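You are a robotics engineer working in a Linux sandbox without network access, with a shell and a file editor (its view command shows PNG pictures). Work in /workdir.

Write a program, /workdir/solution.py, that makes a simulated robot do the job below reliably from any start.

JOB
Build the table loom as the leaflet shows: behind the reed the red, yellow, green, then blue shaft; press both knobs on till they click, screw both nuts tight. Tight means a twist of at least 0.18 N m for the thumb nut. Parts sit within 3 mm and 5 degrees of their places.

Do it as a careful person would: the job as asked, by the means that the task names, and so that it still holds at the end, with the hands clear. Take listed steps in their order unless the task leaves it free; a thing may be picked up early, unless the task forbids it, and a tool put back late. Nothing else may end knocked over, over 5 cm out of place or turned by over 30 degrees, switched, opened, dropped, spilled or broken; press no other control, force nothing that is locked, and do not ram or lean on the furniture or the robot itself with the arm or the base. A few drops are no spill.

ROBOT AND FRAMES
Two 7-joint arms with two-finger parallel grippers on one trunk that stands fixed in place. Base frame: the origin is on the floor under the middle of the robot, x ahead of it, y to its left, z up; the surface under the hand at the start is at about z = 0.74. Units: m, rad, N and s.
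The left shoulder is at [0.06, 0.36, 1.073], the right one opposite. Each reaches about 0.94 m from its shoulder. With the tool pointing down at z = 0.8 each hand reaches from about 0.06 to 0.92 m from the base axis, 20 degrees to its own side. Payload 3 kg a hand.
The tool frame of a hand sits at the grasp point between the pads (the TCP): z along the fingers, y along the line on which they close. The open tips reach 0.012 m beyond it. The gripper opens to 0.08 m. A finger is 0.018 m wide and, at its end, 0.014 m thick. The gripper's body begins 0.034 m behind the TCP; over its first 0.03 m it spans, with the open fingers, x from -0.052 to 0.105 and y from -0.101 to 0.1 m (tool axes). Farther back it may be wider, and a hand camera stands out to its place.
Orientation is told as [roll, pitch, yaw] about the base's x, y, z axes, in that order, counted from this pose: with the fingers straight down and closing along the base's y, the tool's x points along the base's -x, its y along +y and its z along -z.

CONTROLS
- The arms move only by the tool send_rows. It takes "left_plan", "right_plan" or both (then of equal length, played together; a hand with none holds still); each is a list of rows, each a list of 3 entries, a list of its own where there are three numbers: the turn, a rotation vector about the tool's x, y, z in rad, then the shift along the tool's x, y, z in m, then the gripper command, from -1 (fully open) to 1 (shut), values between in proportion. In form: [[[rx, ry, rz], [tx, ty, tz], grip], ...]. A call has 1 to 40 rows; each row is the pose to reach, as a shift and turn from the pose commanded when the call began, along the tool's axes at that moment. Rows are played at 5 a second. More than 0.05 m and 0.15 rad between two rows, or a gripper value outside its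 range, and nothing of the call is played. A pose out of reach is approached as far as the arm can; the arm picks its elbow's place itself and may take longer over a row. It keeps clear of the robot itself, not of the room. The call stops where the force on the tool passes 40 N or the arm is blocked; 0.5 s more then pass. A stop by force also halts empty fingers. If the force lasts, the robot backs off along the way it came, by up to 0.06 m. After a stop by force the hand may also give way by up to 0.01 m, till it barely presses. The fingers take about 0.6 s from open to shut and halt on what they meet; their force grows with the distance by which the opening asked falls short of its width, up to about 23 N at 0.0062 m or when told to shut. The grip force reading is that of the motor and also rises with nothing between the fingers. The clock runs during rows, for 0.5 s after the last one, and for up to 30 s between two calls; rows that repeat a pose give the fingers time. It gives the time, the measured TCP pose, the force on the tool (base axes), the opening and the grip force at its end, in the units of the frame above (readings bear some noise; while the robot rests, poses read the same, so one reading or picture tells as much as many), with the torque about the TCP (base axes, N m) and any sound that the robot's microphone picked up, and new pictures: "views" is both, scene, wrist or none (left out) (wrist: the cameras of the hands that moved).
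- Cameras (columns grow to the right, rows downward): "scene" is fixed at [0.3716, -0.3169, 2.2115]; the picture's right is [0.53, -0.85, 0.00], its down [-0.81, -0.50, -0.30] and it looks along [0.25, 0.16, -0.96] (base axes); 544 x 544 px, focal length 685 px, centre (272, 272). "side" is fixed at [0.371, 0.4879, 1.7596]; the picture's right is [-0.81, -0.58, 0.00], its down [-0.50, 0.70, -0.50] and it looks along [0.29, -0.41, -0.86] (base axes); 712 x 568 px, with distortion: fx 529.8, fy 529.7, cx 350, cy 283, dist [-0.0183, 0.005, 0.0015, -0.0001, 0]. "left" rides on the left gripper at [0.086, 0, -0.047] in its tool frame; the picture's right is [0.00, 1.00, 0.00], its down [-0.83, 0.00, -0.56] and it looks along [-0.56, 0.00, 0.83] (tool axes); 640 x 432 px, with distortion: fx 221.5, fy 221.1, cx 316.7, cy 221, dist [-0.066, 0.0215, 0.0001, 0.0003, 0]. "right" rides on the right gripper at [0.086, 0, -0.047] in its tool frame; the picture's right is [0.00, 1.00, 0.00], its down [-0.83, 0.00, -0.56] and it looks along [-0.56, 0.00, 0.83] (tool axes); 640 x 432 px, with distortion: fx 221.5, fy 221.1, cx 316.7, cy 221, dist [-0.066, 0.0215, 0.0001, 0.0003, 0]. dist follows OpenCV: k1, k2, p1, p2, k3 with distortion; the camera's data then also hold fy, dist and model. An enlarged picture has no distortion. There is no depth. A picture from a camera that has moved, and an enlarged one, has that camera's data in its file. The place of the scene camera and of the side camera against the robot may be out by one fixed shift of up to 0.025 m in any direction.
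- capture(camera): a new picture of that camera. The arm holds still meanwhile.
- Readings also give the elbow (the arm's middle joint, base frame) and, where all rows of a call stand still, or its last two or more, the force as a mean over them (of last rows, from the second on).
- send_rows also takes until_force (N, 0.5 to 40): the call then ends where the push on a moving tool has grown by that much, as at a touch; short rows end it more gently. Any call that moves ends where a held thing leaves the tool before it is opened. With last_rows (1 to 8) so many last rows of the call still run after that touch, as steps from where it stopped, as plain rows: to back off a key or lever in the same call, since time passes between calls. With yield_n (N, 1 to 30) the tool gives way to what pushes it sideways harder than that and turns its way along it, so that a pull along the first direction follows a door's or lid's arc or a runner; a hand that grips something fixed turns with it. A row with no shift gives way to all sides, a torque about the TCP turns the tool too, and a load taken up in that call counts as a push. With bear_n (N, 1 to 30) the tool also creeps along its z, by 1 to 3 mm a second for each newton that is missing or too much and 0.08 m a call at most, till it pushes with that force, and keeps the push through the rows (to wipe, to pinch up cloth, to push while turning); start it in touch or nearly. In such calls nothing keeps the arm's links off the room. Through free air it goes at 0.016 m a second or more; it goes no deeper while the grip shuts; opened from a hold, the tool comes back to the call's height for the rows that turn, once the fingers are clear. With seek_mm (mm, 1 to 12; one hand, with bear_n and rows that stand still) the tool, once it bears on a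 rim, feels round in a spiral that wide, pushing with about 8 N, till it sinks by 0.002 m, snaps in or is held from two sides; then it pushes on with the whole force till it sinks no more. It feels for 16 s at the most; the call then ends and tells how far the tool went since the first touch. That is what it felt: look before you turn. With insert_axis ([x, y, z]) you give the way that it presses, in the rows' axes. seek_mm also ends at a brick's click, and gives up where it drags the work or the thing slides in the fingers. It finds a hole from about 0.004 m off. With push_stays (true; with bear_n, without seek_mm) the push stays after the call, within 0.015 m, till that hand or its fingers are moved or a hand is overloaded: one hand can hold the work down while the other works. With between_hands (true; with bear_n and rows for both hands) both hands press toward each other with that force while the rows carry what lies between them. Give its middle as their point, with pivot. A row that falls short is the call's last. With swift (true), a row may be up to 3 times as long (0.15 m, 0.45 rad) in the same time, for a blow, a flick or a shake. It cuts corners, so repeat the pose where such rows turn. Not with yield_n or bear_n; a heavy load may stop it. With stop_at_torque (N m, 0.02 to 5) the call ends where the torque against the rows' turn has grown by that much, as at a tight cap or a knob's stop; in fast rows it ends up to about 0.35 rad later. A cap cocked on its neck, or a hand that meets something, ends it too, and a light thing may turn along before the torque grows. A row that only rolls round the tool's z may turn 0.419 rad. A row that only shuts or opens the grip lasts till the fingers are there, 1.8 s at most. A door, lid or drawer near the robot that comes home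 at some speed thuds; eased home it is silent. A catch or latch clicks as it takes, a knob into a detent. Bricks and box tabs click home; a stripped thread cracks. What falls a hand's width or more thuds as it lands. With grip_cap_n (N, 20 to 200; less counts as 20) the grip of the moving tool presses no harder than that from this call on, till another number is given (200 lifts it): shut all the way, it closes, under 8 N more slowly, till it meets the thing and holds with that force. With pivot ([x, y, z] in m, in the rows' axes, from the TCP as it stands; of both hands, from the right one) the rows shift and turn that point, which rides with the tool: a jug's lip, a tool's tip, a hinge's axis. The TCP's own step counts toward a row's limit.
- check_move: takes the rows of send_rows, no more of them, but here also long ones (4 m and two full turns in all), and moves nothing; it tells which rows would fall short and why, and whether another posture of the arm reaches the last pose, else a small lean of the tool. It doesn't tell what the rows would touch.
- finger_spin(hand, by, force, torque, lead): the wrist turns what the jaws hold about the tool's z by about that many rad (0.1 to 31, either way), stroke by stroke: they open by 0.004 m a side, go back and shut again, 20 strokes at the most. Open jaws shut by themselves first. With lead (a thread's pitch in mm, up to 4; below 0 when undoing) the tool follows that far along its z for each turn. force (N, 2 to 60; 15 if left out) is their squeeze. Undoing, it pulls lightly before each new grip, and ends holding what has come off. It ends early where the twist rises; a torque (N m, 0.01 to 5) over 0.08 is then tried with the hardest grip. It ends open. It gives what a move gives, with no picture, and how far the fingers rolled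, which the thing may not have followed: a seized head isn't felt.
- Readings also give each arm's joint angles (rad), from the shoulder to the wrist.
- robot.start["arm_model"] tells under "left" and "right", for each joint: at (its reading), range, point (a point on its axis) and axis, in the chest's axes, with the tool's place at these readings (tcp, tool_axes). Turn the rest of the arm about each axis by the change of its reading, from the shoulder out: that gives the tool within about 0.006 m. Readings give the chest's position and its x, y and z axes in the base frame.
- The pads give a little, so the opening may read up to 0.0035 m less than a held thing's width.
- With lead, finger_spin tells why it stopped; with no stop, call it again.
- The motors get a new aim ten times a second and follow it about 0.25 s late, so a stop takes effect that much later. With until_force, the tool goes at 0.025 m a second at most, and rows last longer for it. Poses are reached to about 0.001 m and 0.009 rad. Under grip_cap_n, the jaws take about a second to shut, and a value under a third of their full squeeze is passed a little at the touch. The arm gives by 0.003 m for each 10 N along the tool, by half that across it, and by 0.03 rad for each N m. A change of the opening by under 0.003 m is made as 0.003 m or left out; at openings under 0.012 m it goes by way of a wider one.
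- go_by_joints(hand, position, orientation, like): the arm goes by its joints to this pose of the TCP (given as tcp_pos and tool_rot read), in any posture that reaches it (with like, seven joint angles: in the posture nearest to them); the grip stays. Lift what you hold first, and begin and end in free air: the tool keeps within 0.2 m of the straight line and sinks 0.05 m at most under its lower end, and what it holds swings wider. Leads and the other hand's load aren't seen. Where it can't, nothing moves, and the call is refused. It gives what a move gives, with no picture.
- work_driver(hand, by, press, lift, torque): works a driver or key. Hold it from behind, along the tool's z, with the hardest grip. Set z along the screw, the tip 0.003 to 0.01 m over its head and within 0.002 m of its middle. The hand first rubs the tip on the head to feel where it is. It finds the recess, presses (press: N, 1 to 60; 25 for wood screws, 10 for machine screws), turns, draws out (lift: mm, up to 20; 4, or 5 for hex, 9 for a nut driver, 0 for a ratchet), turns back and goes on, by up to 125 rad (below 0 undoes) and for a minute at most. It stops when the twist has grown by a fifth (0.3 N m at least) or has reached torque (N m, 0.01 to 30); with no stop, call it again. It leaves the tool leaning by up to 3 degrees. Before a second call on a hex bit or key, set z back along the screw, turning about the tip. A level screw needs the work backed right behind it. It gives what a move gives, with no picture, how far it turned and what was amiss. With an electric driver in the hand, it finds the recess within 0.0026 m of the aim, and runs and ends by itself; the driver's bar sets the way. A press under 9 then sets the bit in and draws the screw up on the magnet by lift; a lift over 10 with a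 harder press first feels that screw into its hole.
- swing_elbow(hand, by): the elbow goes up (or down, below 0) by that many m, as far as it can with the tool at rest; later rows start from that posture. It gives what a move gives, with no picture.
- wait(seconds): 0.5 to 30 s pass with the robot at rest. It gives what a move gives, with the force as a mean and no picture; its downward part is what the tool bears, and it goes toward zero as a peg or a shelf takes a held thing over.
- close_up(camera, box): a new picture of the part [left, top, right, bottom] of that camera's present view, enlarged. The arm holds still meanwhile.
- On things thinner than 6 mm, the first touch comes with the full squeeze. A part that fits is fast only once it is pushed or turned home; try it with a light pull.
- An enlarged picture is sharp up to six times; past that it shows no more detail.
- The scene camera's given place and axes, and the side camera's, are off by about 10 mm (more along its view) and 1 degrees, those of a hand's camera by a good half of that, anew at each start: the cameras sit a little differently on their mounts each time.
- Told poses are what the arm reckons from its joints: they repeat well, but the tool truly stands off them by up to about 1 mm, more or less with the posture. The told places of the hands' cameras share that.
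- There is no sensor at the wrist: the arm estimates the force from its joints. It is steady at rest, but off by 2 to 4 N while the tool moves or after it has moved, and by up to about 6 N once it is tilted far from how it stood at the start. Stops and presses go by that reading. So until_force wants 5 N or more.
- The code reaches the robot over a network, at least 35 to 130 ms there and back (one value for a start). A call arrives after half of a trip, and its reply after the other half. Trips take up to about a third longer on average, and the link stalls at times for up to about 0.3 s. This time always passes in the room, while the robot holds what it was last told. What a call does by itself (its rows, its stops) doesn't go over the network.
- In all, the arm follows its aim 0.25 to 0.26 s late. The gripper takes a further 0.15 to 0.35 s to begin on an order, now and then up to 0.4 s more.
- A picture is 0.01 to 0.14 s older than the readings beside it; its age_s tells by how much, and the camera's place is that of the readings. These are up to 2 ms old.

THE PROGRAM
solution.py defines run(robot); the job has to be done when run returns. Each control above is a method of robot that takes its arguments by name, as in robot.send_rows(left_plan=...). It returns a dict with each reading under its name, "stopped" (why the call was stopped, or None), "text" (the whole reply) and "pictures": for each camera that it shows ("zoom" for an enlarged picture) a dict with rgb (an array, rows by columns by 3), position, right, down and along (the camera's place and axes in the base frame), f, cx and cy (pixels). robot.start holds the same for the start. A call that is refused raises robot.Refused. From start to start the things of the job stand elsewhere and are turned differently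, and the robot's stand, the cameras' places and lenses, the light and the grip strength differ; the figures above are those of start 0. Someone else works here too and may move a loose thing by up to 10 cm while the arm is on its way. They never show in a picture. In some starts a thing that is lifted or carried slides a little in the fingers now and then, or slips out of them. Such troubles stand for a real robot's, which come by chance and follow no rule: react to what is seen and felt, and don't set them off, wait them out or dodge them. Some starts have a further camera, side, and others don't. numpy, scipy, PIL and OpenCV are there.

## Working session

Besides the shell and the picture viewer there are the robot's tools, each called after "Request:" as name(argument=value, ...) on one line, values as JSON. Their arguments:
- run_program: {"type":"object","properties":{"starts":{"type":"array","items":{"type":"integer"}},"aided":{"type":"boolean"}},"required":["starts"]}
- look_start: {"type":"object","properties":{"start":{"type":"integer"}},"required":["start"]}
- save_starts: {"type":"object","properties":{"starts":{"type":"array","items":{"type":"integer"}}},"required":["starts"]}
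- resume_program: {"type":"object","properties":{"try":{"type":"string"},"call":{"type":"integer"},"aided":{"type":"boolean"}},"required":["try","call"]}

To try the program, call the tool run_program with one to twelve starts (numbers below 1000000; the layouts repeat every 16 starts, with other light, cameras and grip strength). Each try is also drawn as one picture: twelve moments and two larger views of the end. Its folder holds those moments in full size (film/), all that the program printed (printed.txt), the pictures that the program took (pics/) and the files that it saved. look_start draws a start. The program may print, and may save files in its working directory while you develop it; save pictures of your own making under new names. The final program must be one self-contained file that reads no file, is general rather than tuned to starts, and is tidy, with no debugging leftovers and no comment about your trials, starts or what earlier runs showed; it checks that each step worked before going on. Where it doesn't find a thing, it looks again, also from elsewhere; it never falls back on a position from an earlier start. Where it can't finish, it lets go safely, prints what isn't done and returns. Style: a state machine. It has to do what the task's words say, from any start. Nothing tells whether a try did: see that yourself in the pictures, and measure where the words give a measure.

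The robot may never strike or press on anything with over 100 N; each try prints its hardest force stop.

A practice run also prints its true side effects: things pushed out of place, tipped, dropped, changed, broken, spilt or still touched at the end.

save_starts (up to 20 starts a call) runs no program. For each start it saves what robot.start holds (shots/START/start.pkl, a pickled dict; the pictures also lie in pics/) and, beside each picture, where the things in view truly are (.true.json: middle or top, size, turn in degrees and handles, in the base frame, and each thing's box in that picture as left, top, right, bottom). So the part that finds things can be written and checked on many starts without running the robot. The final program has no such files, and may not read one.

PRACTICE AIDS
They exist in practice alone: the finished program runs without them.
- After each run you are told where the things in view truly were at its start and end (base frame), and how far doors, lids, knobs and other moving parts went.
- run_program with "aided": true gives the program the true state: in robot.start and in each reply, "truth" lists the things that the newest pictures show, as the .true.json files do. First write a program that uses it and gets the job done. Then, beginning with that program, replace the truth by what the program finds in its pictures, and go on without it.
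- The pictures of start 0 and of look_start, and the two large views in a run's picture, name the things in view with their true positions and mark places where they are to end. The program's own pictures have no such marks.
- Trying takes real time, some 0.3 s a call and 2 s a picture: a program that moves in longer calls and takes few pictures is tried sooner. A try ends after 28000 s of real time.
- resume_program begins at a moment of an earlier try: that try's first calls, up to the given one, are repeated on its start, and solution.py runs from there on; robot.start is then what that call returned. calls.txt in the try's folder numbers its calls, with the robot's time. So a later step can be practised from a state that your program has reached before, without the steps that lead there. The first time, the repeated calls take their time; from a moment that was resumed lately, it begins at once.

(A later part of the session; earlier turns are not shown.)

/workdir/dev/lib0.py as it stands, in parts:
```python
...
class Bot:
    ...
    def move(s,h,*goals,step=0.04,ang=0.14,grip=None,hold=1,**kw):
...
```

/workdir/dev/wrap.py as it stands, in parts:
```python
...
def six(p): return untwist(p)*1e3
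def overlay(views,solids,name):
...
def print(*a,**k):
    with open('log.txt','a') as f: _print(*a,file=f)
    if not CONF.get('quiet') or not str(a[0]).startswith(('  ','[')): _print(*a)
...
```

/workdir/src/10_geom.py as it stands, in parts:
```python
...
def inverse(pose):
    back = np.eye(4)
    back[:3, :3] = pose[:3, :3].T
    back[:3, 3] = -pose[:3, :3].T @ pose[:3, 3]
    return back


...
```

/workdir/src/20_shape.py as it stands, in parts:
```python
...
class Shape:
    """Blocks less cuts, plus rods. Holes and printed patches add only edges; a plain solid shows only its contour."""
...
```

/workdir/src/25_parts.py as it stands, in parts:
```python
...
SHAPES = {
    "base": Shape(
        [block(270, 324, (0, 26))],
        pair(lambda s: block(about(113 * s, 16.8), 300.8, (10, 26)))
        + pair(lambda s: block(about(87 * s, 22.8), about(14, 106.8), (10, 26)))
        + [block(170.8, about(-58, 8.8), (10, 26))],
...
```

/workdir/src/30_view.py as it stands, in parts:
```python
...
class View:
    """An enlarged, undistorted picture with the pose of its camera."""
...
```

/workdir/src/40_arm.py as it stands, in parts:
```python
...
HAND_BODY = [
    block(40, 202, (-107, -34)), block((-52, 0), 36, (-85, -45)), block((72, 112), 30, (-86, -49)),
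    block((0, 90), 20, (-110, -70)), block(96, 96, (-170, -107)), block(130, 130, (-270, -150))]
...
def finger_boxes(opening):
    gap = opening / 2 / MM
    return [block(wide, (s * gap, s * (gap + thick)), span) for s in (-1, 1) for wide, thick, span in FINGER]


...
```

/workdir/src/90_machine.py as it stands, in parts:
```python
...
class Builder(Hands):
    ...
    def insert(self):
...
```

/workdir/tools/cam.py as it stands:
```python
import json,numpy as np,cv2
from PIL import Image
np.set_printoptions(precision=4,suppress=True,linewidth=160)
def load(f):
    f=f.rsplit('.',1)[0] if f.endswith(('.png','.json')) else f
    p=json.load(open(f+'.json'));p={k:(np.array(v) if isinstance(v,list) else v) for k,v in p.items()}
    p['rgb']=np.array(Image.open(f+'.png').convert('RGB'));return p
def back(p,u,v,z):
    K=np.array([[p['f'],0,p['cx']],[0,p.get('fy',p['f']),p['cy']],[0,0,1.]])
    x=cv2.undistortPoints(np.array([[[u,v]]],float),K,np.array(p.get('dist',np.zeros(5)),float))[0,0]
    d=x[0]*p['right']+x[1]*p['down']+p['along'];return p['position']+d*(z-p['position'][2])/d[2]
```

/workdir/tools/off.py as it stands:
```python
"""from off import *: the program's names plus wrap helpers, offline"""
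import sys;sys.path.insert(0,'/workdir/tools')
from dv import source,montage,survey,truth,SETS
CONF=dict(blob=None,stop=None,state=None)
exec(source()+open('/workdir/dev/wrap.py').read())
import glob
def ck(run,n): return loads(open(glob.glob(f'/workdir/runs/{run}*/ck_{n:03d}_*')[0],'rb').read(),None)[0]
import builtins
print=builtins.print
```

```bash
cd /workdir && sed -n '1,130p' runs/035_start1002/log.txt | cut -c1-130; echo ....; sed -n '225,326p' runs/035_start1002/log.txt | cut -c1-130
```

```text
[1] survey c0 t0 
   stock []
[2] choose c46 t84 
[3] sight c46 t84 park knob l
   sight 0.84 [-0.6 -0.8  0.   0.   0.   0. ]
[4] take c49 t123 
   take 0.00 [ 0.1  0.9 -0.6 -2.   5.   0. ]
Setback: the knob is not between the fingers
[5] recover c53 t131 
[6] choose c56 t138 
[7] search c56 t138 
   search True
[8] choose c62 t152 
[9] sight c62 t152 park knob l
   sight 0.92 [ 0.6 -0.2 -0.5  0.   0.  -0. ]
[10] take c64 t162 
   take 33.20 [-0.2 -0.2  0.  -3.  -0.  -5.6]
[11] carry c67 t169 
   carry 33.20
[12] park c69 t173 
   held 0.98 [ 1.4  0.1 -1.2 -0.   9.9 -0. ]
   park [-0.5  0.3 -0.5 -5.  -4.1 -2.1] [0.2 0.5 1. ]
[13] choose c73 t178 
[14] sight c73 t178 park base l
   sight 0.80 [ 0.3  0.4  0.3  1.2  0.7 -0.2]
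[15] take c77 t183 
   take 36.50 [ 0.1 -0.1  0.1  3.6 -3.7 -0. ]
[16] draw c80 t190 
   draw 37.20 None [ 1.4  2.2 -4.8]
[17] search c84 t202 
   found base 0.91 [  1.2 -14.1  -0.9  -6.7   2.7  25.1]
[18] choose c90 t216 
[19] sight c90 t216 left side l
   sight 0.80 [ 0.7 -0.2  0.4  0.2 -0.5  0.2]
[20] take c95 t223 
   take 16.10 [ 0.  -0.5 -0.5 -1.1  0.   2.5]
[21] carry c98 t230 
   carry 16.10
[22] aim c100 t238 
   held 0.83 [-0.3 -0.  -0.2 -0.1  1.5 -0.6]
   held 0.91 [-0.2 -0.  -0.1  0.2  2.6 -0.3]
   base 0.88 [-0.1 -0.5  0.4 -3.8  1.4  0.6]
   aim
   goal [0. 0. 0. 0. 0. 0.]
[23] insert c110 t245 
   over [ 0.2  0.3 19.1  0.7  3.8  3.5]
   held 0.95 [-0.2  0.3 -0.1  0.2  0.2 -2.7]
   sink True [-0.1  0.2 12.8  4.9 -1.   2.8] [12.7 13. ] [-1.6  1.5 -2.1]
   held 0.97 [  5.   -0.    0.6  -0.1 -52.   -0.1]
   sink True [  5.1  -0.5  10.8   0.9 -51.1   3.7] [ 3.2 18.5] [-1.1 -1.7 -4. ]
[24] aim c117 t252 
   held 0.85 [ 0.2 -0.  -0.1  0.3 -1.3 -0.4]
   held 0.98 [ 0.2  0.1  0.   0.1  0.3 -0.4]
   base 0.91 [-0.7 -1.3 -0.3 -0.7 -0.5  7.1]
   aim
   goal [0. 0. 0. 0. 0. 0.]
[25] insert c127 t259 
   over [-0.4  0.2 19.5 -1.5  5.6  1.8]
   held 0.90 [-0.4  0.   0.2 -0.1  3.2  1.4]
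   sink False [-0.6  0.3 11.8 -2.6 15.8 -0.8] [14.2  9.4] [2.4 0.6 1.8]
[26] insert c132 t265 
   over [ 1.1  0.3 18.6 -1.6  8.8  3.2]
   held 0.89 [ 0.3 -0.1 -0.3  0.  -0.7  0.5]
   sink True [ 1.  -0.5 16.1  0.5 -0.8  6.6] [16.  16.2] [-1.   0.9 -1.7]
[27] insert c136 t268 
   over [-1.3 -0.4 18.8  0.4  1.2 -2.4]
   held 0.96 [-2.2  0.2  0.3 -0.  20.3 -0.8]
   sink False [-4.1  0.  11.1 -1.6 28.4 -2.1] [15.4  6.8] [1.4 0.4 0.5]
[28] insert c140 t272 
   over [-0.1  1.3 19.8  0.4  2.4 -3.2]
   held 0.98 [ 0.  -0.1  0.  -0.   1.4  0.2]
   sink False [ 0.3  0.1  9.5 -2.5  0.9  1.2] [9.6 9.3] [ 0.1 -0.7 -3.6]
   held 0.96 [-0.   0.  -0.1 -0.  -0.6  0. ]
   sink False [ 0.7  0.   0.2 -1.5 -5.8  1.1] [-0.7  1. ] [-1.3  1.6  1.7]
[29] release c145 t276 
[30] check c147 t279 
   examine left side 0.94 [-0.1 -0.1 -0.2  0.3  0.7  1.7]
[31] choose c150 t279 
[32] sight c150 t279 right side l
   sight 0.81 [-0.3 -0.3  0.2  0.1 -0.7  0.1]
[33] take c154 t284 
   take 16.10 [-0.2 -0.2 -0.2 -2.1 -3.7  0.2]
[34] carry c157 t290 
   carry 16.10
[35] aim c159 t296 
   held 0.92 [-0.   0.  -0.2  0.3  0.  -2.1]
   held 0.89 [-0.   0.   0.  -0.4 -1.6  0.9]
   base 0.91 [-0.4  0.6 -0.   0.2 -0.3  0.5]
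   aim
   goal [0. 0. 0. 0. 0. 0.]
[36] insert c169 t303 
   over [ 0.4 -0.2 19.   4.8 -1.6  3.6]
   held 0.90 [-0.   0.  -0.2  0.4 -0.9 -1.3]
   sink True [ 0.   0.2 14.1  5.2 -1.5  1.2] [13.9 14.4] [ 0.7 -0.3 -2.2]
[37] aim c175 t309 
   held 0.95 [-0.1  0.4  0.  -0.1  1.1 -1.3]
   held 0.87 [-0.2 -0.5 -0.1  0.1  0.2  2.7]
   base 0.90 [ 0.1  0.1  0.1  0.4 -0.6 -0.1]
   aim
   goal [0. 0. 0. 0. 0. 0.]
[38] insert c185 t316 
   over [ 0.2  0.1 19.1 -5.4  3.3  5.6]
   held 0.89 [ 0.2  0.4 -0.1  0.1 -1.3 -1.8]
   sink True [ 0.3  0.3 13.6 -3.3 -1.   0.8] [13.5 13.8] [-0.7  0.1 -2.5]
[39] insert c190 t321 
   over [ 1.2 -0.1 19.4 -3.3 -1.   0.8]
   held 0.85 [ 0.1 -0.1 -0.2 -0.1 -2.2  0.9]
   sink False [  1.9   0.1  10.5  -2.4 -12.2  -0.3] [ 8.7 12.3] [-2.6  0.4  0.2]
   held 0.86 [  3.3  -0.3  -0.2   0.3 -34.1   0.2]
   sink True [  5.1   0.2   7.2  -2.1 -44.3   1.9] [ 0.5 13.8] [-0.5 -1.2 -0.8]
[40] insert c196 t326 
   over [-1.3 -0.3 19.4 -3.2 -0.3  0. ]
   held 0.86 [-0.1  0.3  0.1 -0.1  0.1 -1.4]
   sink False [-1.4 -0.2  8.8 -3.3 -2.2 -3.4] [8.4 9.1] [-0.8  0.2 -1.7]
   held 0.91 [ 0.   0.   0.1  0.  -0.6 -0.1]
   sink False [-1.2  0.   0.7 -3.3 -0.8 -1.5] [0.6 0.9] [-0.5 -1.2 -0.3]
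[41] release c201 t330 
[42] check c203 t333 
   examine right side 1.00 [-0.3  0.1 -0.1  0.1 -1.1 -1.8]
[43] choose c206 t333 
[44] sight c206 t333 warp roller r
   sight 0.64 [-0.2 -0.3 -0.1  0.   0.3 -0.4]
[45] take c211 t345 
   take 30.10 [ 0.2 -0.4  0.1 -1.6  0.6 -3.6]
[46] carry c214 t351 
   carry 30.10
[47] aim c217 t361 
   held 0.88 [-0.2 -0.5  0.2 -0.2  0.8 -1.4]
   held 0.85 [ 0.1  0.2  0.2  0.   1.7 -1.6]
   base 0.85 [-0.2 -2.2 -0.2 -1.1  0.7 -0.3]
....
   examine warp knob 0.73 [0.8 0.  1.2 0.5 0.3 0. ]
[77] choose c347 t549 
[78] sight c347 t549 front beam l
   sight 1.00 [-0.9  0.5 -0.  -0.   0.1  2.7]
[79] take c352 t558 
   take 16.10 [-0.5  0.5 -0.   0.2 -3.7  3.3]
[80] carry c355 t565 
   carry 16.10
[81] aim c357 t571 
   held 0.97 [-0.  -0.4 -0.9  0.1 -3.3 -1. ]
   held 0.98 [ 0.1  0.2  0.4 -0.  -2.3 -2.2]
   base 0.87 [ 1.  -0.4  0.4 -0.1 -0.4 -0.4]
   host 0.89 [ 0.1 -0.2  0.  -0.8 -0.   0.1]
   host 0.85 [-0.1 -0.2  0.1 -4.   0.7 -2. ]
   aim
   goal [ 0.1  0.  -0.  -0.  -0.   0.2]
[82] insert c367 t578 
   over [ 0.1  0.1 13.1  1.8  1.  -1.3]
   held 0.98 [ 0.  -0.   0.2  0.  -1.6  1. ]
   sink False [ 0.6 -0.1  5.6  1.8 -5.6 -0.2] [4.8 6.3] [-1.6 -0.1  4.3]
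   held 0.98 [ 0.   0.2 -0.1 -0.1 -0.2 -0.4]
   sink True [ 0.6  0.3  5.5  3.7 -5.8 -0.3] [4.7 6.3] [-0.2  0.4  0.8]
[83] aim c373 t584 
   held 0.98 [-0.  -0.4 -0.1  0.1  0.5 -0.6]
   held 0.96 [ 0.   0.2  0.  -0.  -1.1 -0.6]
   base 0.87 [-0.2  0.4 -0.2  1.1  0.3  0.4]
   host 0.89 [ 0.1 -0.2  0.  -1.4  0.2 -0.9]
   host 0.81 [-0.1 -0.2  0.  -2.9  0.8 -1.5]
   aim
   goal [ 0.1  0.1 -0.  -0.  -0.   0.7]
[84] insert c383 t591 
   over [ 0.1  0.3 12.8  0.9 -2.1 -1. ]
   held 0.97 [ 0.   0.3  0.1 -0.1 -1.4  1.1]
   sink False [ 0.1  0.5  5.8  2.8 -5.5  0.4] [5.1 6.6] [-0.2  1.1  4.9]
   held 0.98 [-0.   0.1 -0.1 -0.   1.6  0.9]
   sink True [ 0.3  0.5  5.8  0.8 -6.   1. ] [5.  6.6] [-0.6  0.9  0.7]
[85] insert c389 t597 
   over [ 1.2  0.4 13.8  0.8 -1.9  1.9]
   held 0.98 [-0.  -0.2  0.1  0.   0.3  0.1]
   sink False [ 1.3  0.3  5.6  0.9 -5.6  1.1] [4.9 6.4] [-1.6  0.3  4.4]
   held 0.96 [ 0.  -0.   0.  -0.  -0.1 -0.2]
   sink True [ 1.4  0.4  5.7  0.9 -5.7  1.9] [4.9 6.4] [-0.7  1.8  0.6]
[86] insert c395 t602 
   over [-1.4  0.1 12.9  0.9 -1.7  2.9]
   held 0.98 [ 0.  -0.2  0.   0.  -0.5  0.8]
   sink False [-1.6  0.1  3.8  0.9 -2.2  0.7] [3.5 4.1] [-0.1  0.9  1.4]
   held 0.98 [-0.  -0.2  0.   0.   0.4  0.5]
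   sink False [-1.5  0.1 -0.2  0.9 -5.8  1.2] [-0.9  0.6] [-0.2  0.8  1.9]
[87] release c400 t606 
[88] check c402 t609 
   examine front beam 0.98 [ 0.1 -0.1  0.2  0.1  1.8  0.1]
[89] choose c405 t609 
[90] sight c405 t609 back beam l
   sight 1.00 [ 2.7  0.5 -0.2 -0.  -0.1  0.6]
[91] take c409 t614 
   take 16.10 [ 0.1  0.2 -0.1  1.1  0.4  4.5]
[92] carry c412 t621 
   carry 16.10
[93] aim c414 t627 
   held 0.93 [ 0.  -0.2 -0.3  0.  -0.7 -0.7]
   held 1.00 [ 0.  -0.3 -0.2  0.  -1.4 -0.7]
   base 0.86 [-0.3 -0.2 -0.3 -0.9 -0.   0.1]
   host 0.95 [ 0.3 -0.3 -0.1  0.1  0.6  1.8]
   host 0.83 [-0.  -0.1 -0.1 -0.6  0.1 -0.7]
   aim
   goal [ 0.3  0.2 -0.1 -0.   0.   1.8]
[94] insert c424 t635 
   over [-0.1  0.2 12.7 -2.8  3.8 -1.4]
   held 0.96 [ 0.   0.1 -0.1 -0.  -1.9 -1.1]
   sink True [ 0.4  0.2  5.7  0.1 -1.  -0.9] [5.5 5.8] [-1.8  1.1  1.5]
   held 0.94 [ 0.   0.1 -0.1 -0.  -0.8 -0.3]
   sink True [ 0.5  0.2  5.6  0.1 -1.8 -1.2] [5.4 5.9] [0.  1.6 0.3]
[95] aim c431 t641 
   held 0.97 [ 0.  -0.2 -0.2  0.  -0.5 -0.8]
   held 0.99 [ 0.1  0.   0.2 -0.  -1.5  0.1]
   base 0.88 [ 0.  -0.  -0.1  0.1  0.6 -0.1]
   host 0.91 [ 0.4 -0.4 -0.2  3.4 -0.   2.2]
   host 0.86 [ 0.  -0.2 -0.1 -2.1  0.1 -0.4]
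   aim
   goal [ 0.5  0.2 -0.1 -0.   0.   1.5]
[96] insert c441 t649 
   over [ 0.2 -0.1 13.  -4.7 -1.2  0.6]
   held 1.00 [-0.1  0.2  0.1 -0.   1.9  1.2]
   sink True [ 0.3 -0.1  5.6 -4.7 -1.3 -0.1] [5.4 5.8] [-0.8  1.4  0.8]
   held 0.98 [-0.   0.1  0.  -0.   0.8 -0.7]
   sink True [ 0.2 -0.   5.6 -4.7 -0.5  1.2] [5.6 5.7] [-1.2  1.8  0. ]
[97] insert c447 t654 
   over [ 1.  -0.3 12.9  3.2 -3.5 -0.4]
   held 0.98 [ 0.  -0.2 -0.   0.  -1.3  0.6]
   sink True [ 1.3 -0.2  5.7  1.2 -2.8 -0.2] [5.4 6.1] [ 0.3  0.4 -0.1]
   held 0.98 [ 0.  -0.  -0.1  0.  -0.6 -0.6]
   sink True [ 1.5 -0.1  5.6  1.2 -5.4 -0.8] [4.9 6.3] [-0.9  0.6  0.7]
[98] insert c454 t660 
   over [-1.  -0.2 12.9  2.2 -5.4  0.4]
   held 0.99 [-0.1  0.2 -0.  -0.   4.3 -0.3]
   sink False [-1.  -0.2  3.9  2.2 -1.   0.1] [3.8 4. ] [0.  0.9 1.8]
   held 0.97 [ 0.1 -0.2  0.3  0.  -1.8 -1.3]
   sink False [-0.9  0.   0.1  0.3 -0.8 -2.5] [-0.   0.2] [-0.8  0.6  3.5]
[99] release c459 t664 
[100] check c461 t667 
   examine back beam 0.95 [ 0.2 -0.2  0.6  0.1  5.  -0.7]
[101] choose c464 t667 
```

```bash
cd /workdir && sed -n '326,606p' runs/035_start1002/log.txt | grep -v "^   aim" | cut -c1-130
```

```text
[101] choose c464 t667 
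[102] sight c464 t667 right post r
   sight 0.81 [ 1.1 -0.  -0.8  2.  -3.1 -1.3]
[103] take c470 t680 
   take 22.00 [ 0.1 -0.1 -0.5  0.8 -2.5  0.3]
[104] carry c473 t687 
   carry 22.00
[105] aim c476 t698 
   held 0.89 [ 0.2 -0.2  0.6  0.6  0.5 -1.6]
   held 0.90 [-0.2  0.1  0.1  1.3  2.2 -0.9]
   base 0.92 [-0.2 -0.8  0.6 -0.2 -1.3  0. ]
   goal [ 0.  0.  0.  0.  0. -0.]
[106] insert c486 t706 
   over [ 0.5 -0.5 18.8  4.9 -0.1  0.1]
   held 0.93 [ 0.1 -0.2 -0.1 -0.2 -0.1 -0.1]
   sink False [ 1.3 -0.9  9.2  0.7 -0.2  0.3] [9.1 9.2] [ 0.5 -1.2 -3.7]
   held 0.93 [ 0.3  0.1 -0.2 -0.2 -1.4  0.3]
   sink False [ 0.9 -1.  -0.4  0.5 -1.6  0.6] [-0.5 -0.4] [-1.5  0.7 -2.4]
[107] release c492 t711 
[108] check c494 t715 
   examine right post 0.93 [-0.5 -0.4 -0.8  1.5  2.8 -0.2]
[109] choose c497 t715 
[110] sight c497 t715 left post r
   sight 0.83 [ 1.7  0.5 -0.3  1.6 -3.5 -0.4]
[111] take c502 t724 
   take 22.00 [-1.   0.3 -0.3  3.5 -2.8 -4.3]
[112] carry c505 t730 
   carry 22.00
[113] aim c507 t737 
   held 0.65 [ 0.3 -0.2 -0.4  1.  -1.  -1.6]
   held 0.85 [-0.3  0.   1.1  1.7  4.7 -1.1]
   base 0.90 [ 0.3 -0.5 -0.2 -3.4 -3.  -0.1]
   goal [ 0.  0.  0. -0.  0. -0.]
[114] insert c517 t746 
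   over [-0.2 -0.2 19.4  4.7  2.3 -2.5]
   held 0.89 [ 0.4  0.1 -0.1  1.2 -2.7 -3.1]
   sink False [ 0.4 -0.3  9.6  7.  -1.4 -5.5] [9.5 9.6] [ 0.6  1.6 -2.5]
   held 0.88 [ 0.2 -0.   0.1  0.5 -1.3 -1.7]
   sink False [ 0.8 -0.4 -0.3  7.4 -1.8 -7.2] [-0.4 -0.2] [-1.5  2.  -1.9]
[115] release c523 t751 
[116] check c525 t754 
   examine left post 0.92 [-0.  -0.3 -1.1 -1.3 -0.1 -1.6]
[117] choose c528 t754 
[118] sight c528 t754 red shaft r
   sight 0.95 [-0.6 -1.  -0.2 -2.8 -0.2  3.6]
[119] take c533 t760 
   take 5.70 [ -0.8   1.4   0.3 -13.4  -2.2  -5.4]
[120] carry c536 t766 
   carry 5.70
[121] aim c538 t772 
   held 0.99 [ 0.  -0.1 -0.1  0.1 -0.8 -2.4]
   held 0.99 [-0.2 -0.3  0.   0.1  1.4 -1. ]
   base 0.85 [-0.2  0.1 -0.3  2.1  1.5 -1.6]
   host 0.86 [ 0.1 -0.4 -0.5 -0.4 -0.7 -0.2]
   host 0.85 [-0.1  0.2 -0.3  0.5 -0.6 -2.7]
   goal [ 0.1  0.1 -0.4  0.   0.  -1.5]
[122] insert c548 t780 
   over [ -0.4  -0.1 116.4   3.3   3.3   3.4]
   held 1.00 [ 0.4  0.   0.2  0.1 -1.2 -1.1]
   sink False [  0.3   0.2 108.    3.4   2.1   0.2] [108.2 107.9] [-0.1  1.6 -1. ]
   held 0.99 [-0.7 -0.1  0.6  0.   6.5  0.7]
   sink False [-0.5  0.6  0.5  3.4  8.6  0.9] [ 1.2 -0.2] [-0.4  1.4 -1.5]
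[123] release c553 t789 
[124] check c555 t792 
   examine red shaft 0.68 [-2.5  0.1 -1.7 -2.   6.7 -0.4]
[125] choose c558 t792 
[126] sight c558 t792 yellow shaft r
   sight 0.94 [ 0.9  0.4  0.5  0.  -0.  -3.7]
[127] take c562 t796 
   take 5.70 [-0.2 -0.1 -0.5 -1.5  4.9 -3. ]
[128] carry c565 t802 
   TEXT send_rows ['stopped in row 5 (right hand): the held thing left the tool; the commanded pose is now the measured one']
Setback: the yellow shaft has slipped out of the fingers
[129] recover c566 t804 
[130] choose c568 t810 
[131] search c568 t810 
   search True
[132] choose c574 t824 
[133] sight c574 t824 yellow shaft r
   sight 0.83 [-2.  -0.8  0.6  0.4 -0.3  4.2]
[134] take c578 t829 
   take 6.20 [-0.6 -2.1 -0.5 10.4 -1.7 -2. ]
[135] carry c581 t836 
   carry 5.70
[136] aim c583 t842 
   held 1.00 [ 1.3 -0.3 -0.7  0.3  5.  -1.6]
   held 0.99 [-0.  -0.2 -0.3  0.2  0.6 -1.8]
   base 0.85 [ 0.   0.2  0.2  0.5 -0.3  0.3]
   host 0.87 [ 0.  -0.1 -0.3 -0.1 -0.7 -1.5]
   host 0.88 [-0.1  0.2 -0.3  0.7 -0.3 -1.5]
   goal [ 0.1  0.1 -0.3  0.   0.  -1.6]
[137] insert c593 t850 
   over [  0.4   0.2 116.4  -2.8  -1.9  -2. ]
   held 1.00 [ 0.2 -0.1  0.3  0.  -2.4 -0.4]
   sink False [  0.6   0.2 107.7  -2.8  -4.3  -2.3] [107.3 108. ] [ 1.   0.8 -0.6]
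   held 1.00 [-2.5  0.3 -0.2 -0.  16.4  0.6]
   sink False [-2.  -0.2 -0.3 -2.8 12.1 -1.7] [ 0.7 -1.3] [-0.8  1.3 -0.9]
[138] release c599 t859 
[139] check c601 t862 
   examine yellow shaft 1.00 [-1.3  0.7 -0.2  5.9  2.9 -0.6]
[140] choose c604 t862 
[141] sight c604 t862 green shaft r
   sight 0.95 [-0.6 -0.2 -0.3 -2.5 -0.3 -3.5]
[142] take c608 t867 
   take 6.60 [  0.7   2.1  -0.1 -12.9   0.7   2.3]
[143] carry c611 t874 
   carry 5.70
[144] aim c613 t880 
   held 0.98 [ 0.4 -0.1  0.4  0.  -2.6 -1.7]
   held 0.92 [ 0.1 -0.3  0.2  0.  -0.1 -0.8]
   base 0.85 [-0.1 -0.2  0.1 -1.2 -0.1  0.5]
   host 0.89 [-0.   0.1 -0.3 -0.6 -1.4 -1.2]
   host 0.87 [-0.1  0.2 -0.2  0.4  0.1 -0.6]
   goal [-0.  -0.1 -0.2  0.   0.  -1.9]
[145] insert c623 t888 
   over [ -0.2   0.  116.9  -0.1   0.5   0.8]
   held 0.99 [-0.1 -0.  -0.1  0.   0.1 -1.3]
   sink False [ -0.   -0.4 107.7  -0.1   0.6  -0.5] [107.8 107.7] [-0.3  1.8 -0.1]
   held 0.99 [-0.  -0.3  0.   0.   0.3 -0.2]
   sink False [-0.5 -0.5 -0.1 -0.1  0.9 -0.7] [-0.1 -0.2] [-1.3  1.5 -0.5]
[146] release c628 t896 
[147] check c630 t900 
   examine green shaft 0.65 [ 0.  -0.2  0.8  2.5  2.1  0.6]
[148] choose c633 t900 
[149] sight c633 t900 blue shaft r
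   sight 1.00 [-0.9  0.4  0.4  0.4 -0.6  0.2]
[150] take c637 t903 
   take 5.70 [ 1.   0.1 -0.9 -4.2 -1.3  1.3]
[151] carry c640 t910 
   carry 5.70
[152] aim c642 t916 
   held 0.98 [-0.  -0.3  0.1  0.1  0.3 -1.7]
   held 0.96 [-0.1  0.  -0.1 -0.1  0.7 -1.5]
   base 0.84 [-0.1  0.1 -0.3  0.1 -0.1  0.9]
   host 0.88 [-0.1 -0.3 -0.5 -1.  -1.3 -1.9]
   host 0.85 [-0.1  0.1 -0.2 -0.   0.4 -1.8]
   goal [ 0.2 -0.2 -0.3  0.   0.  -2.2]
[153] insert c652 t924 
   over [ -0.3   0.3 116.8  -1.1  -5.8   4.5]
   held 1.00 [ 0.1  0.  -0.1 -0.1 -0.4 -0.8]
   sink False [  0.2  -0.3 107.9  -1.2  -6.1   3.7] [107.4 108.4] [-0.3  1.2 -1.9]
   held 1.00 [-0.  -0.2  0.1  0.   0.4  0.2]
   sink False [-0.2 -0.1 -0.6 -1.2 -3.8  3.9] [-0.9 -0.2] [-0.5  1.2  0.4]
[154] release c661 t936 
[155] check c663 t939 
   examine blue shaft 0.83 [-0.6 -0.   3.6  1.   0.2  2.3]
   base 0.78 [-0.1  0.2 -0.2  1.5  1.6  0. ]
   host 0.79 [-0.5  0.1 -0.8  4.6  1.5 -1. ]
   host 0.85 [ 0.   0.2 -0.7  2.9 -1.4 -0.6]
   examine blue shaft 0.80 [-2.3 -0.1 -0.9 -3.   1.   2.7]
[156] choose c677 t951 
[157] sight c677 t951 castle top l
   sight 0.97 [ 0.7  0.  -0.6 -0.   0.4 -0.3]
[158] take c683 t965 
   take 43.60 [-0.3  0.5 -0.  -2.1 -0.4 -2.3]
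[159] carry c686 t972 
   TEXT send_rows ['stopped in row 4 (left hand): the held thing left the tool; the commanded pose is now the measured one']
Setback: the castle top has slipped out of the fingers
[160] recover c688 t975 
[161] choose c690 t980 
[162] search c690 t980 
   search True
[163] choose c696 t994 
[164] sight c696 t994 castle top l
   sight 0.97 [ 0.7 -0.1 -0.5 -0.1  0.3 -0.6]
[165] take c700 t999 
   take 43.60 [-0.5  0.1 -0.2 -2.1  3.7  0.4]
[166] carry c703 t1006 
   carry 43.60
[167] aim c705 t1013 
   held 0.95 [-0.  -0.1 -0.6 -0.1 -0.1  0.1]
   held 0.98 [-0.1 -0.   0.2 -0.  -1.4 -1.2]
   base 0.76 [ 0.3  1.4 -0.  -0.5  0.9 -0.8]
   host 0.89 [-0.3  0.1 -0.7  1.6 -0.2 -1.3]
   host 0.70 [ 0.3 -0.  -0.2 -4.2  1.   1.2]
   goal [-0.5  0.4 -0.5 -0.   0.   0.6]
[168] insert c715 t1021 
   over [-0.1  0.3 30.9 -1.   3.3 -0.7]
   held 0.86 [-0.1  0.1  0.1  0.   0.5 -0.1]
   sink False [ 0.   0.1 21.2 -3.   3.8 -0.8] [21.7 20.8] [-0.5  1.  -1.6]
   held 0.97 [ 0.1 -0.2 -0.1 -0.1 -1.3  0.3]
   sink False [-0.2  0.2  0.1 -1.1  0.5  1.5] [ 0.1 -0. ] [-1.2  0.4  1.7]
[169] release c720 t1026 
[170] check c722 t1029 
   examine castle top 0.97 [-0.4 -0.   0.2 -1.2 -1.2 -0.1]
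[171] choose c725 t1029 
[172] sight c725 t1029 left nut l
   sight 0.87 [-1.5  1.3 -0.2  0.   0.  -0. ]
[173] take c727 t1034 
   take 24.60 [-0.1 -0.3 -0.   4.1  2.9 -1.2]
[174] carry c730 t1040 
   carry 24.60
[175] aim c732 t1047 
   held 0.80 [ 2.  -0.1 -1.4 -0.  13.   0. ]
   base 0.87 [ 0.1 -0.6 -0.1  0.4  1.5  1.1]
   host 0.83 [ 0.1 -0.2 -0.2 -0.9 -0.  -0.4]
   goal [ 0.   0.1 -0.2  0.  -0.9 -0.4]
[176] insert c737 t1051 
   over [-0.  -0.5 15.   1.5 -4.  -1.6]
   held 0.94 [  1.4   0.1  -0.6   0.  -58.   -0. ]
   sink True [  2.   -0.3   9.9   1.4 -61.9  -1.7] [ 9.1 10.7] [-0.8  1.1  0.6]
[177] aim c741 t1055 
   held 0.90 [-0.1 -0.  -0.3 -0.1 -0.1  0. ]
   base 0.88 [-0.3 -0.1 -0.2 -0.2  0.4 -0.2]
   host 0.87 [ 0.  -0.2 -0.3 -0.4  0.1 -0.2]
   goal [ 0.1  0.  -0.3 -0.1 -0.4 -0.2]
[178] insert c746 t1059 
   over [ 0.4 -0.1 14.9 -0.7 -5.2 -2. ]
   held 0.92 [ 0.2  0.1  0.2  0.1 -0.2  0. ]
   sink True [ 1.3 -0.2 10.6 -0.6 -5.4 -2. ] [10.6 10.7] [-0.1  2.2  1.4]
[179] insert c750 t1064 
   over [ 1.1 -0.1 15.5 -0.6 -5.4 -2. ]
   held 0.93 [ 0.1  0.   0.2  0.  -0.  -0. ]
   sink True [ 1.6 -0.5 10.3 -0.6 -5.4 -2. ] [10.2 10.4] [1.3 1.2 1.3]
[180] insert c754 t1067 
   over [-0.8  0.  14.9 -0.6 -5.4 -2. ]
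   held 0.88 [-0.1 -0.  -0.1 -0.   0.2  0. ]
   sink True [-0.9 -0.  10.5 -0.6 -5.2 -2. ] [10.5 10.6] [0.4 1.  1.1]
[181] insert c758 t1071 
   over [-0.1  0.7 15.4 -0.6 -5.2 -2. ]
   held 0.90 [ 0.1  0.3  0.1  0.1 -0.2 -0. ]
   sink True [-0.2  0.8 10.5 -0.6 -5.4 -2. ] [10.4 10.6] [-0.8  0.7  0.9]
[182] aim c762 t1075 
   held 0.81 [ 0.  -0.1  0.  -0.1  0.2 -0. ]
   base 0.88 [ 0.   0.2 -0.  -0.1 -0.8  0.2]
   host 0.89 [-0.  -0.2 -0.3 -0.3  0.1 -0.5]
   goal [ 0.2  0.  -0.4 -0.1 -0.3 -0.5]
[183] insert c767 t1079 
   over [-0.4 -0.5 15.1 -0.8 -6.  -2. ]
   held 0.88 [-0.  -0.2 -0.  -0.  -0.5 -0. ]
   sink True [ 0.1 -0.3 10.7  2.2 -8.5 -2.1] [10.6 10.8] [-0.5 -0.3 -0.4]
[184] insert c771 t1083 
   over [ 0.8  1.2 15.1 -0.8  3.5 -3. ]
   held 0.86 [-0.1 -0.2 -0.1 -0.  -0.4  0. ]
   sink True [ 1.4  1.3 10.3 -0.8  1.1 -2. ] [10.3 10.2] [-0.2 -0.1  1. ]
[185] insert c775 t1087 
   over [ 1.1 -1.2 16.   1.2  1.1 -3.1]
   held 0.90 [ 0.2  0.1  0.3  0.  -0.7 -0. ]
   sink True [ 1.6 -0.7 10.2 -0.8  2.4 -2. ] [10.3 10.2] [ 0.1  1.4 -0.4]
[186] insert c780 t1092 
   over [-0.7  1.1 14.5 -0.8  0.4 -3. ]
   held 0.98 [  0.6   0.1   0.2   0.  -48.2   0. ]
   sink True [ -0.2   1.   10.5  -0.9 -45.8  -3. ] [ 9.9 11.1] [-0.4  1.   1.5]
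[187] aim c784 t1096 
   held 0.86 [-0.1 -0.1 -0.2 -0.1 -0.1  0. ]
   base 0.85 [ 0.2  0.1  0.   0.5 -0.4  0. ]
   host 0.84 [ 0.  -0.2 -0.3 -0.6  0.2  0.1]
   goal [ 0.3  0.1 -0.4 -0.2 -0.6  0.1]
[188] insert c789 t1100 
   over [-1.3 -0.9 15.  -0.2  0.  -3. ]
   held 0.92 [ 0.  -0.   0.1 -0.  -0.1 -0. ]
   sink True [-0.1 -0.6 10.5  1.8 -0.1 -3.2] [10.5 10.5] [-0.9  1.7  0.8]
[189] insert c793 t1104 
   over [ 2.2  0.8 14.1 -0.2 -0.1 -3. ]
   held 0.92 [-0.  -0.  -0.  -0.   0.1 -0. ]
   sink False [ 2.6  0.7  6.   1.7 -0.  -3.2] [6. 6.] [ 1.3  0.6 -0.4]
[190] screw c800 t1110 
   spin 15.71 False [ 3.3  0.5  6.6  4.7 -6.  -4.4] 38.70
   spin 15.71 False [  3.5  -0.8   2.4   4.7  -3.1 -10.5] 38.70
   TEXT finger_spin ['the twist at the wrist rose to the torque asked for']
   spin 12.72 True [   3.4   -1.5   -0.6  -10.9    0.3 -333. ] 38.70
   spin 15.01 False [   -4.9    -2.1    -1.3  -257.4    26.7 -2766.9] 38.50
   spin 11.82 False [   -2.1    -4.4    -0.8  -179.     13.7 -2025.8] 40.30
   spin 13.27 False [   -5.5    -1.4    -1.9  -248.1    21.3 -2714.6] 40.00
   TEXT finger_spin ['the twist at the wrist rose to the torque asked for']
   spin 3.60 True [   3.1   -0.3   -2.8   15.1   -5.8 -123.5] 38.70
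Setback: the left nut does not get tight
[191] recover c814 t1532 
[192] choose c816 t1538 
[193] search c816 t1538 
```

```bash
cd /workdir && python3 - <<'E'
import json,glob
seen={}
for f in glob.glob('shots/*/pics/*.true.json'):
    for t in json.load(open(f))['things']: seen.setdefault(t['name'],t)
for k,t in seen.items(): print(k,{a:b for a,b in t.items() if a not in('box','name')})
E
python3 - <<'E'
import re
for s in ('1001','1002'):
    calls=[l.split() for l in open(f'/workdir/runs/035_start{s}/calls.txt') if 'close_up' in l]
    print(s,[(k,c[0]) for k,c in enumerate(calls) if (s=='1001' and 80<int(c[0])<104) or (s=='1002' and (int(c[0])<75 and int(c[0])>46 or 724<int(c[0])<800))])
E
```

```text
loom base {'centre': [0.824, -0.114, 0.753], 'size': [0.27, 0.324, 0.026], 'yaw': -82.0, 'tilt': 0, 'foot_top_z': [0.74, 0.766]}
loom side {'centre': [0.727, 0.331, 0.79], 'size': [0.016, 0.3, 0.1], 'yaw': -94.0, 'tilt': 0, 'foot_top_z': [0.74, 0.84]}
breast beam {'centre': [0.753, 0.081, 0.753], 'size': [0.268, 0.016, 0.026], 'yaw': -3.0, 'tilt': 0, 'foot_top_z': [0.74, 0.766]}
castle post {'centre': [0.776, -0.531, 0.837], 'size': [0.022, 0.106, 0.194], 'yaw': -60.0, 'tilt': 0, 'foot_top_z': [0.74, 0.934]}
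cloth roller {'centre': [0.588, -0.423, 0.761], 'size': [0.031, 0.031, 0.264], 'yaw': 0.0, 'tilt': 90, 'foot_top_z': [0.743, 0.779]}
warp roller {'centre': [0.662, -0.423, 0.761], 'size': [0.031, 0.031, 0.264], 'yaw': 180.0, 'tilt': 90, 'foot_top_z': [0.743, 0.779]}
red heddle shaft {'centre': [0.84, -0.39, 0.797], 'size': [0.166, 0.006, 0.105], 'yaw': -90.0, 'tilt': 0, 'foot_top_z': [0.745, 0.85]}
yellow heddle shaft {'centre': [0.756, -0.39, 0.797], 'size': [0.166, 0.006, 0.105], 'yaw': -90.0, 'tilt': 0, 'foot_top_z': [0.745, 0.85]}
green heddle shaft {'centre': [0.882, -0.39, 0.797], 'size': [0.166, 0.006, 0.105], 'yaw': -90.0, 'tilt': 0, 'foot_top_z': [0.745, 0.85]}
blue heddle shaft {'centre': [0.798, -0.39, 0.797], 'size': [0.166, 0.006, 0.105], 'yaw': -90.0, 'tilt': 0, 'foot_top_z': [0.745, 0.85]}
loom reed {'centre': [0.924, -0.39, 0.812], 'size': [0.17, 0.008, 0.135], 'yaw': -90.0, 'tilt': 0, 'foot_top_z': [0.745, 0.88]}
reed cap {'centre': [0.801, 0.185, 0.752], 'size': [0.19, 0.022, 0.024], 'yaw': 3.0, 'tilt': 0, 'foot_top_z': [0.74, 0.764]}
castle top {'centre': [0.801, 0.255, 0.748], 'size': [0.212, 0.044, 0.016], 'yaw': -3.0, 'tilt': 0, 'foot_top_z': [0.74, 0.756]}
1001 [(36, '83'), (37, '89'), (38, '95'), (39, '101')]
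1002 [(20, '49'), (21, '59'), (22, '62'), (23, '64'), (24, '70'), (292, '725'), (293, '727'), (294, '735'), (295, '736'), (296, '740'), (297, '744'), (298, '745'), (299, '749'), (300, '753'), (301, '757'), (302, '761'), (303, '765'), (304, '766'), (305, '770'), (306, '774'), (307, '779'), (308, '783'), (309, '787'), (310, '788'), (311, '792')]
```

```bash
cd /workdir && cat > dev/c7.py <<'E'
import sys;sys.path.insert(0,'tools')
from off import *
from cam import load
import os
def pics(run): return sorted(glob.glob(f'/workdir/runs/{run}/pics/*_zoom.png'))
cases=[]
for run,n,pic,sp in (('035_start1001',15,39,38),('035_start1002',175,294,293),('035_start1001',10,37,36),('035_start1002',12,24,23)):
    b=ck(run,n);arm=b.move.arm;v=View(load(pics(run)[pic]),arm.mount)
    tool=v.told@inverse(arm.lens);v.own=[(Shape(finger_boxes(arm.width)+HAND_BODY[:1]),tool)]
    cases.append((v,tool@arm.held,arm.load.name,arm.held))
    print(run,arm.name,arm.load.name,six(arm.held),v.focal)
os.chdir('tmp')
tiles=[]
for v,pose,name,held in cases:
    overlay([v],[(SHAPES[name],pose)],'n');tiles.append(np.array(Image.open('ov_n.jpg')))
Image.fromarray(np.vstack([np.hstack(tiles[:2]),np.hstack(tiles[2:])])).save('ov_n.jpg',quality=92)
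E
OMP_NUM_THREADS=1 python3 dev/c7.py
```

```text
035_start1001 right nut [   0.3    0.    16.8    0.  3139.6    0. ] 826.9
035_start1002 left nut [   0.1    0.    16.5    0.  3138.7    0. ] 732.0
035_start1001 left knob [   0.1    0.    18.9    0.  3139.6    0. ] 633.2
035_start1002 left knob [    0.2     0.     19.     -0.  -3141.6    -0. ] 679.2
```

View /workdir/tmp/ov_n.jpg

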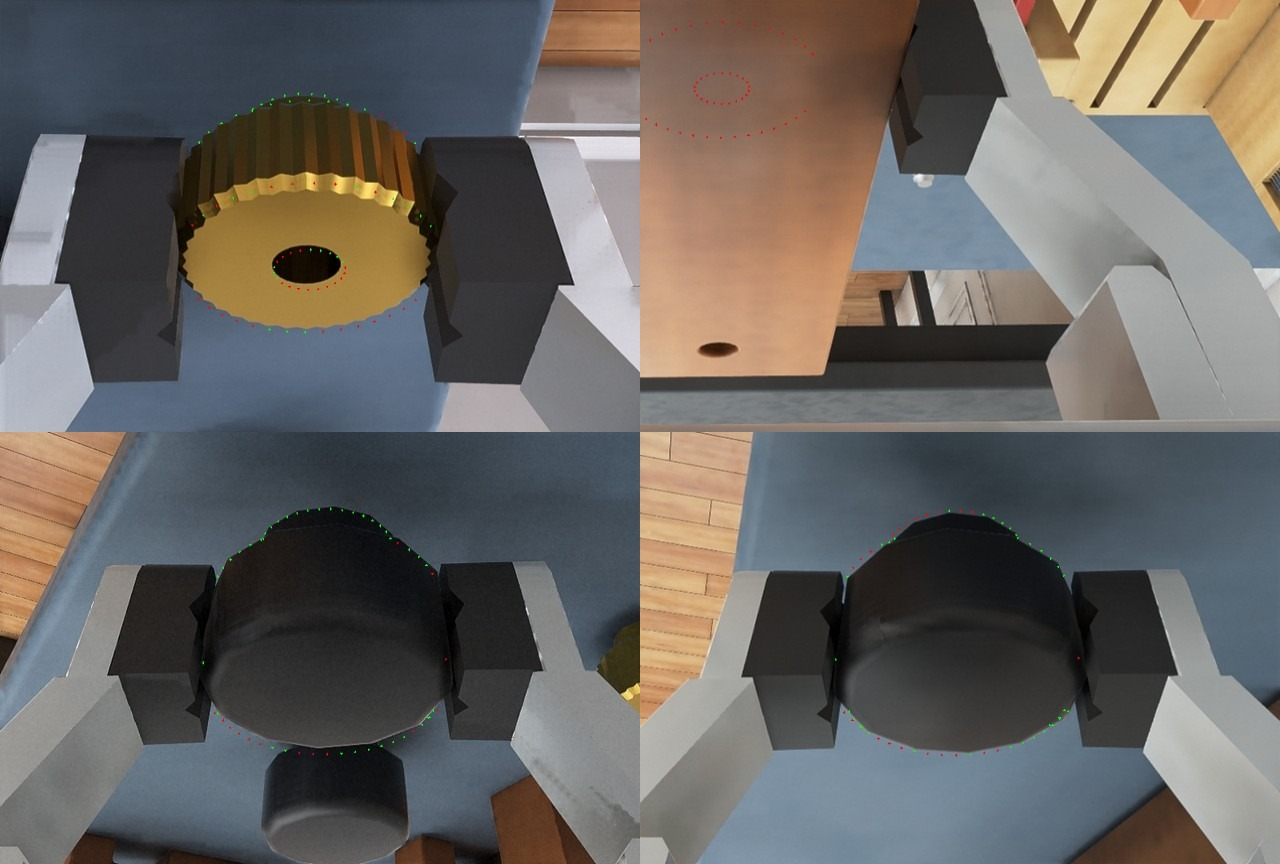

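```bash
cd /workdir && ls runs/035_start1002/pics | grep -c zoom.png; ls runs/035_start1002/pics | grep zoom.png | sed -n '285,315p' | tr '\n' ' '; grep -c close_up runs/035_start1002/calls.txt; ls runs/035_start1002/ | grep -E "ov_7[2-9]"; ls runs/034_start1 | tr '\n' ' '; ls runs/033_start1 | tr '\n' ' '
```

```text
352
730_zoom.png 731_zoom.png 732_zoom.png 742_zoom.png 746_zoom.png 748_zoom.png 749_zoom.png 750_zoom.png 758_zoom.png 759_zoom.png 760_zoom.png 762_zoom.png 763_zoom.png 764_zoom.png 768_zoom.png 770_zoom.png 773_zoom.png 774_zoom.png 775_zoom.png 777_zoom.png 786_zoom.png 787_zoom.png 791_zoom.png 795_zoom.png 796_zoom.png 800_zoom.png 804_zoom.png 808_zoom.png 812_zoom.png 816_zoom.png 817_zoom.png 352
ov_725_examine.jpg
ov_727_sight.jpg
ov_736_aim.jpg
ov_745_aim.jpg
ov_766_aim.jpg
ov_788_aim.jpg
calls.txt ck_134_insert_call571.pkl ck_135_screw_call574.pkl ck_136_release_call583.pkl ck_137_choose_call586.pkl ck_138_sight_call586.pkl ck_139_take_call589.pkl ck_140_carry_call592.pkl ck_141_aim_call594.pkl ck_142_insert_call599.pkl ck_143_screw_call606.pkl ck_144_release_call613.pkl ck_145_choose_call616.pkl ck_146_sight_call616.pkl ck_147_take_call622.pkl ck_148_carry_call625.pkl ck_149_aim_call627.pkl ck_150_insert_call638.pkl ck_151_aim_call642.pkl ck_152_insert_call652.pkl ck_153_release_call656.pkl ck_154_choose_call661.pkl ck_155_sight_call661.pkl ck_156_take_call667.pkl ck_157_carry_call670.pkl ck_158_aim_call672.pkl ck_159_insert_call682.pkl ck_160_release_call687.pkl ck_161_choose_call693.pkl film film.png ov_575_on.jpg ov_577_spun.jpg ov_579_spun.jpg ov_581_spun.jpg ov_583_spun.jpg ov_586_seated.jpg ov_589_sight.jpg ov_598_aim.jpg ov_607_on.jpg ov_609_spun.jpg ov_611_spun.jpg ov_613_spun.jpg ov_616_seated.jpg ov_622_sight.jpg ov_637_aim.jpg ov_651_aim.jpg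 ov_661_seated.jpg ov_667_sight.jpg ov_681_aim.jpg ov_693_seated.jpg pics printed.txt solution.py calls.txt ck_102_sight_call437.pkl ck_103_take_call441.pkl ck_104_carry_call444.pkl ck_105_aim_call446.pkl ck_106_insert_call456.pkl ck_107_release_call465.pkl ck_108_choose_call470.pkl ck_109_sight_call470.pkl ck_110_take_call474.pkl ck_111_carry_call477.pkl ck_112_aim_call479.pkl ck_113_insert_call489.pkl ck_114_release_call494.pkl ck_115_choose_call499.pkl ck_116_sight_call499.pkl ck_117_take_call503.pkl ck_118_carry_call506.pkl ck_119_aim_call508.pkl ck_120_insert_call518.pkl ck_121_release_call523.pkl ck_122_choose_call528.pkl ck_123_sight_call528.pkl ck_124_take_call533.pkl ck_125_carry_call536.pkl ck_126_aim_call538.pkl ck_127_insert_call548.pkl ck_128_release_call553.pkl ck_129_choose_call558.pkl ck_130_sight_call558.pkl ck_131_take_call561.pkl ck_132_carry_call564.pkl ck_133_aim_call566.pkl ck_134_screw_call571.pkl film film.png ov_441_sight.jpg ov_455_aim.jpg ov_470_seated.jpg ov_474_sight.jpg ov_488_aim.jpg ov_499_seated.jpg ov_503_sight.jpg ov_517_aim.jpg ov_528_seated.jpg ov_533_sight.jpg ov_547_aim.jpg ov_558_seated.jpg ov_561_sight.jpg ov_570_aim.jpg ov_573_over.jpg ov_575_touch.jpg ov_577_turn.jpg ov_579_turn.jpg ov_581_pull.jpg pics printed.txt solution.py 
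```

```bash
cd /workdir && cat > dev/c7.py <<'E'
import sys;sys.path.insert(0,'tools')
from off import *
from cam import load
import os
def pics(run): return sorted(glob.glob(f'/workdir/runs/{run}/pics/*_zoom.png'))
cases=[]
for run,n,pic,sp in (('035_start1001',15,39,38),('035_start1002',175,306,293),('035_start1002',175,307,293),('035_start1002',175,310,293)):
    b=ck(run,n);arm=b.move.arm;v=View(load(pics(run)[pic]),arm.mount)
    tool=v.told@inverse(arm.lens);v.own=[(Shape(finger_boxes(arm.width)+HAND_BODY[:1]),tool)]
    cases.append((v,tool@arm.held,arm.load.name,arm.held))
    print(run,arm.name,arm.load.name,six(arm.held),v.focal,pics(run)[pic][-12:])
os.chdir('tmp')
tiles=[]
for v,pose,name,held in cases:
    overlay([v],[(SHAPES[name],pose)],'n');tiles.append(np.array(Image.open('ov_n.jpg')))
Image.fromarray(np.vstack([np.hstack(tiles[:2]),np.hstack(tiles[2:])])).save('ov_n.jpg',quality=92)
E
OMP_NUM_THREADS=1 python3 dev/c7.py
```

```text
035_start1001 right nut [   0.3    0.    16.8    0.  3139.6    0. ] 826.9 124_zoom.png
035_start1002 left nut [   0.1    0.    16.5    0.  3138.7    0. ] 1075.8 791_zoom.png
035_start1002 left nut [   0.1    0.    16.5    0.  3138.7    0. ] 212.6 795_zoom.png
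035_start1002 left nut [   0.1    0.    16.5    0.  3138.7    0. ] 1075.8 804_zoom.png
```

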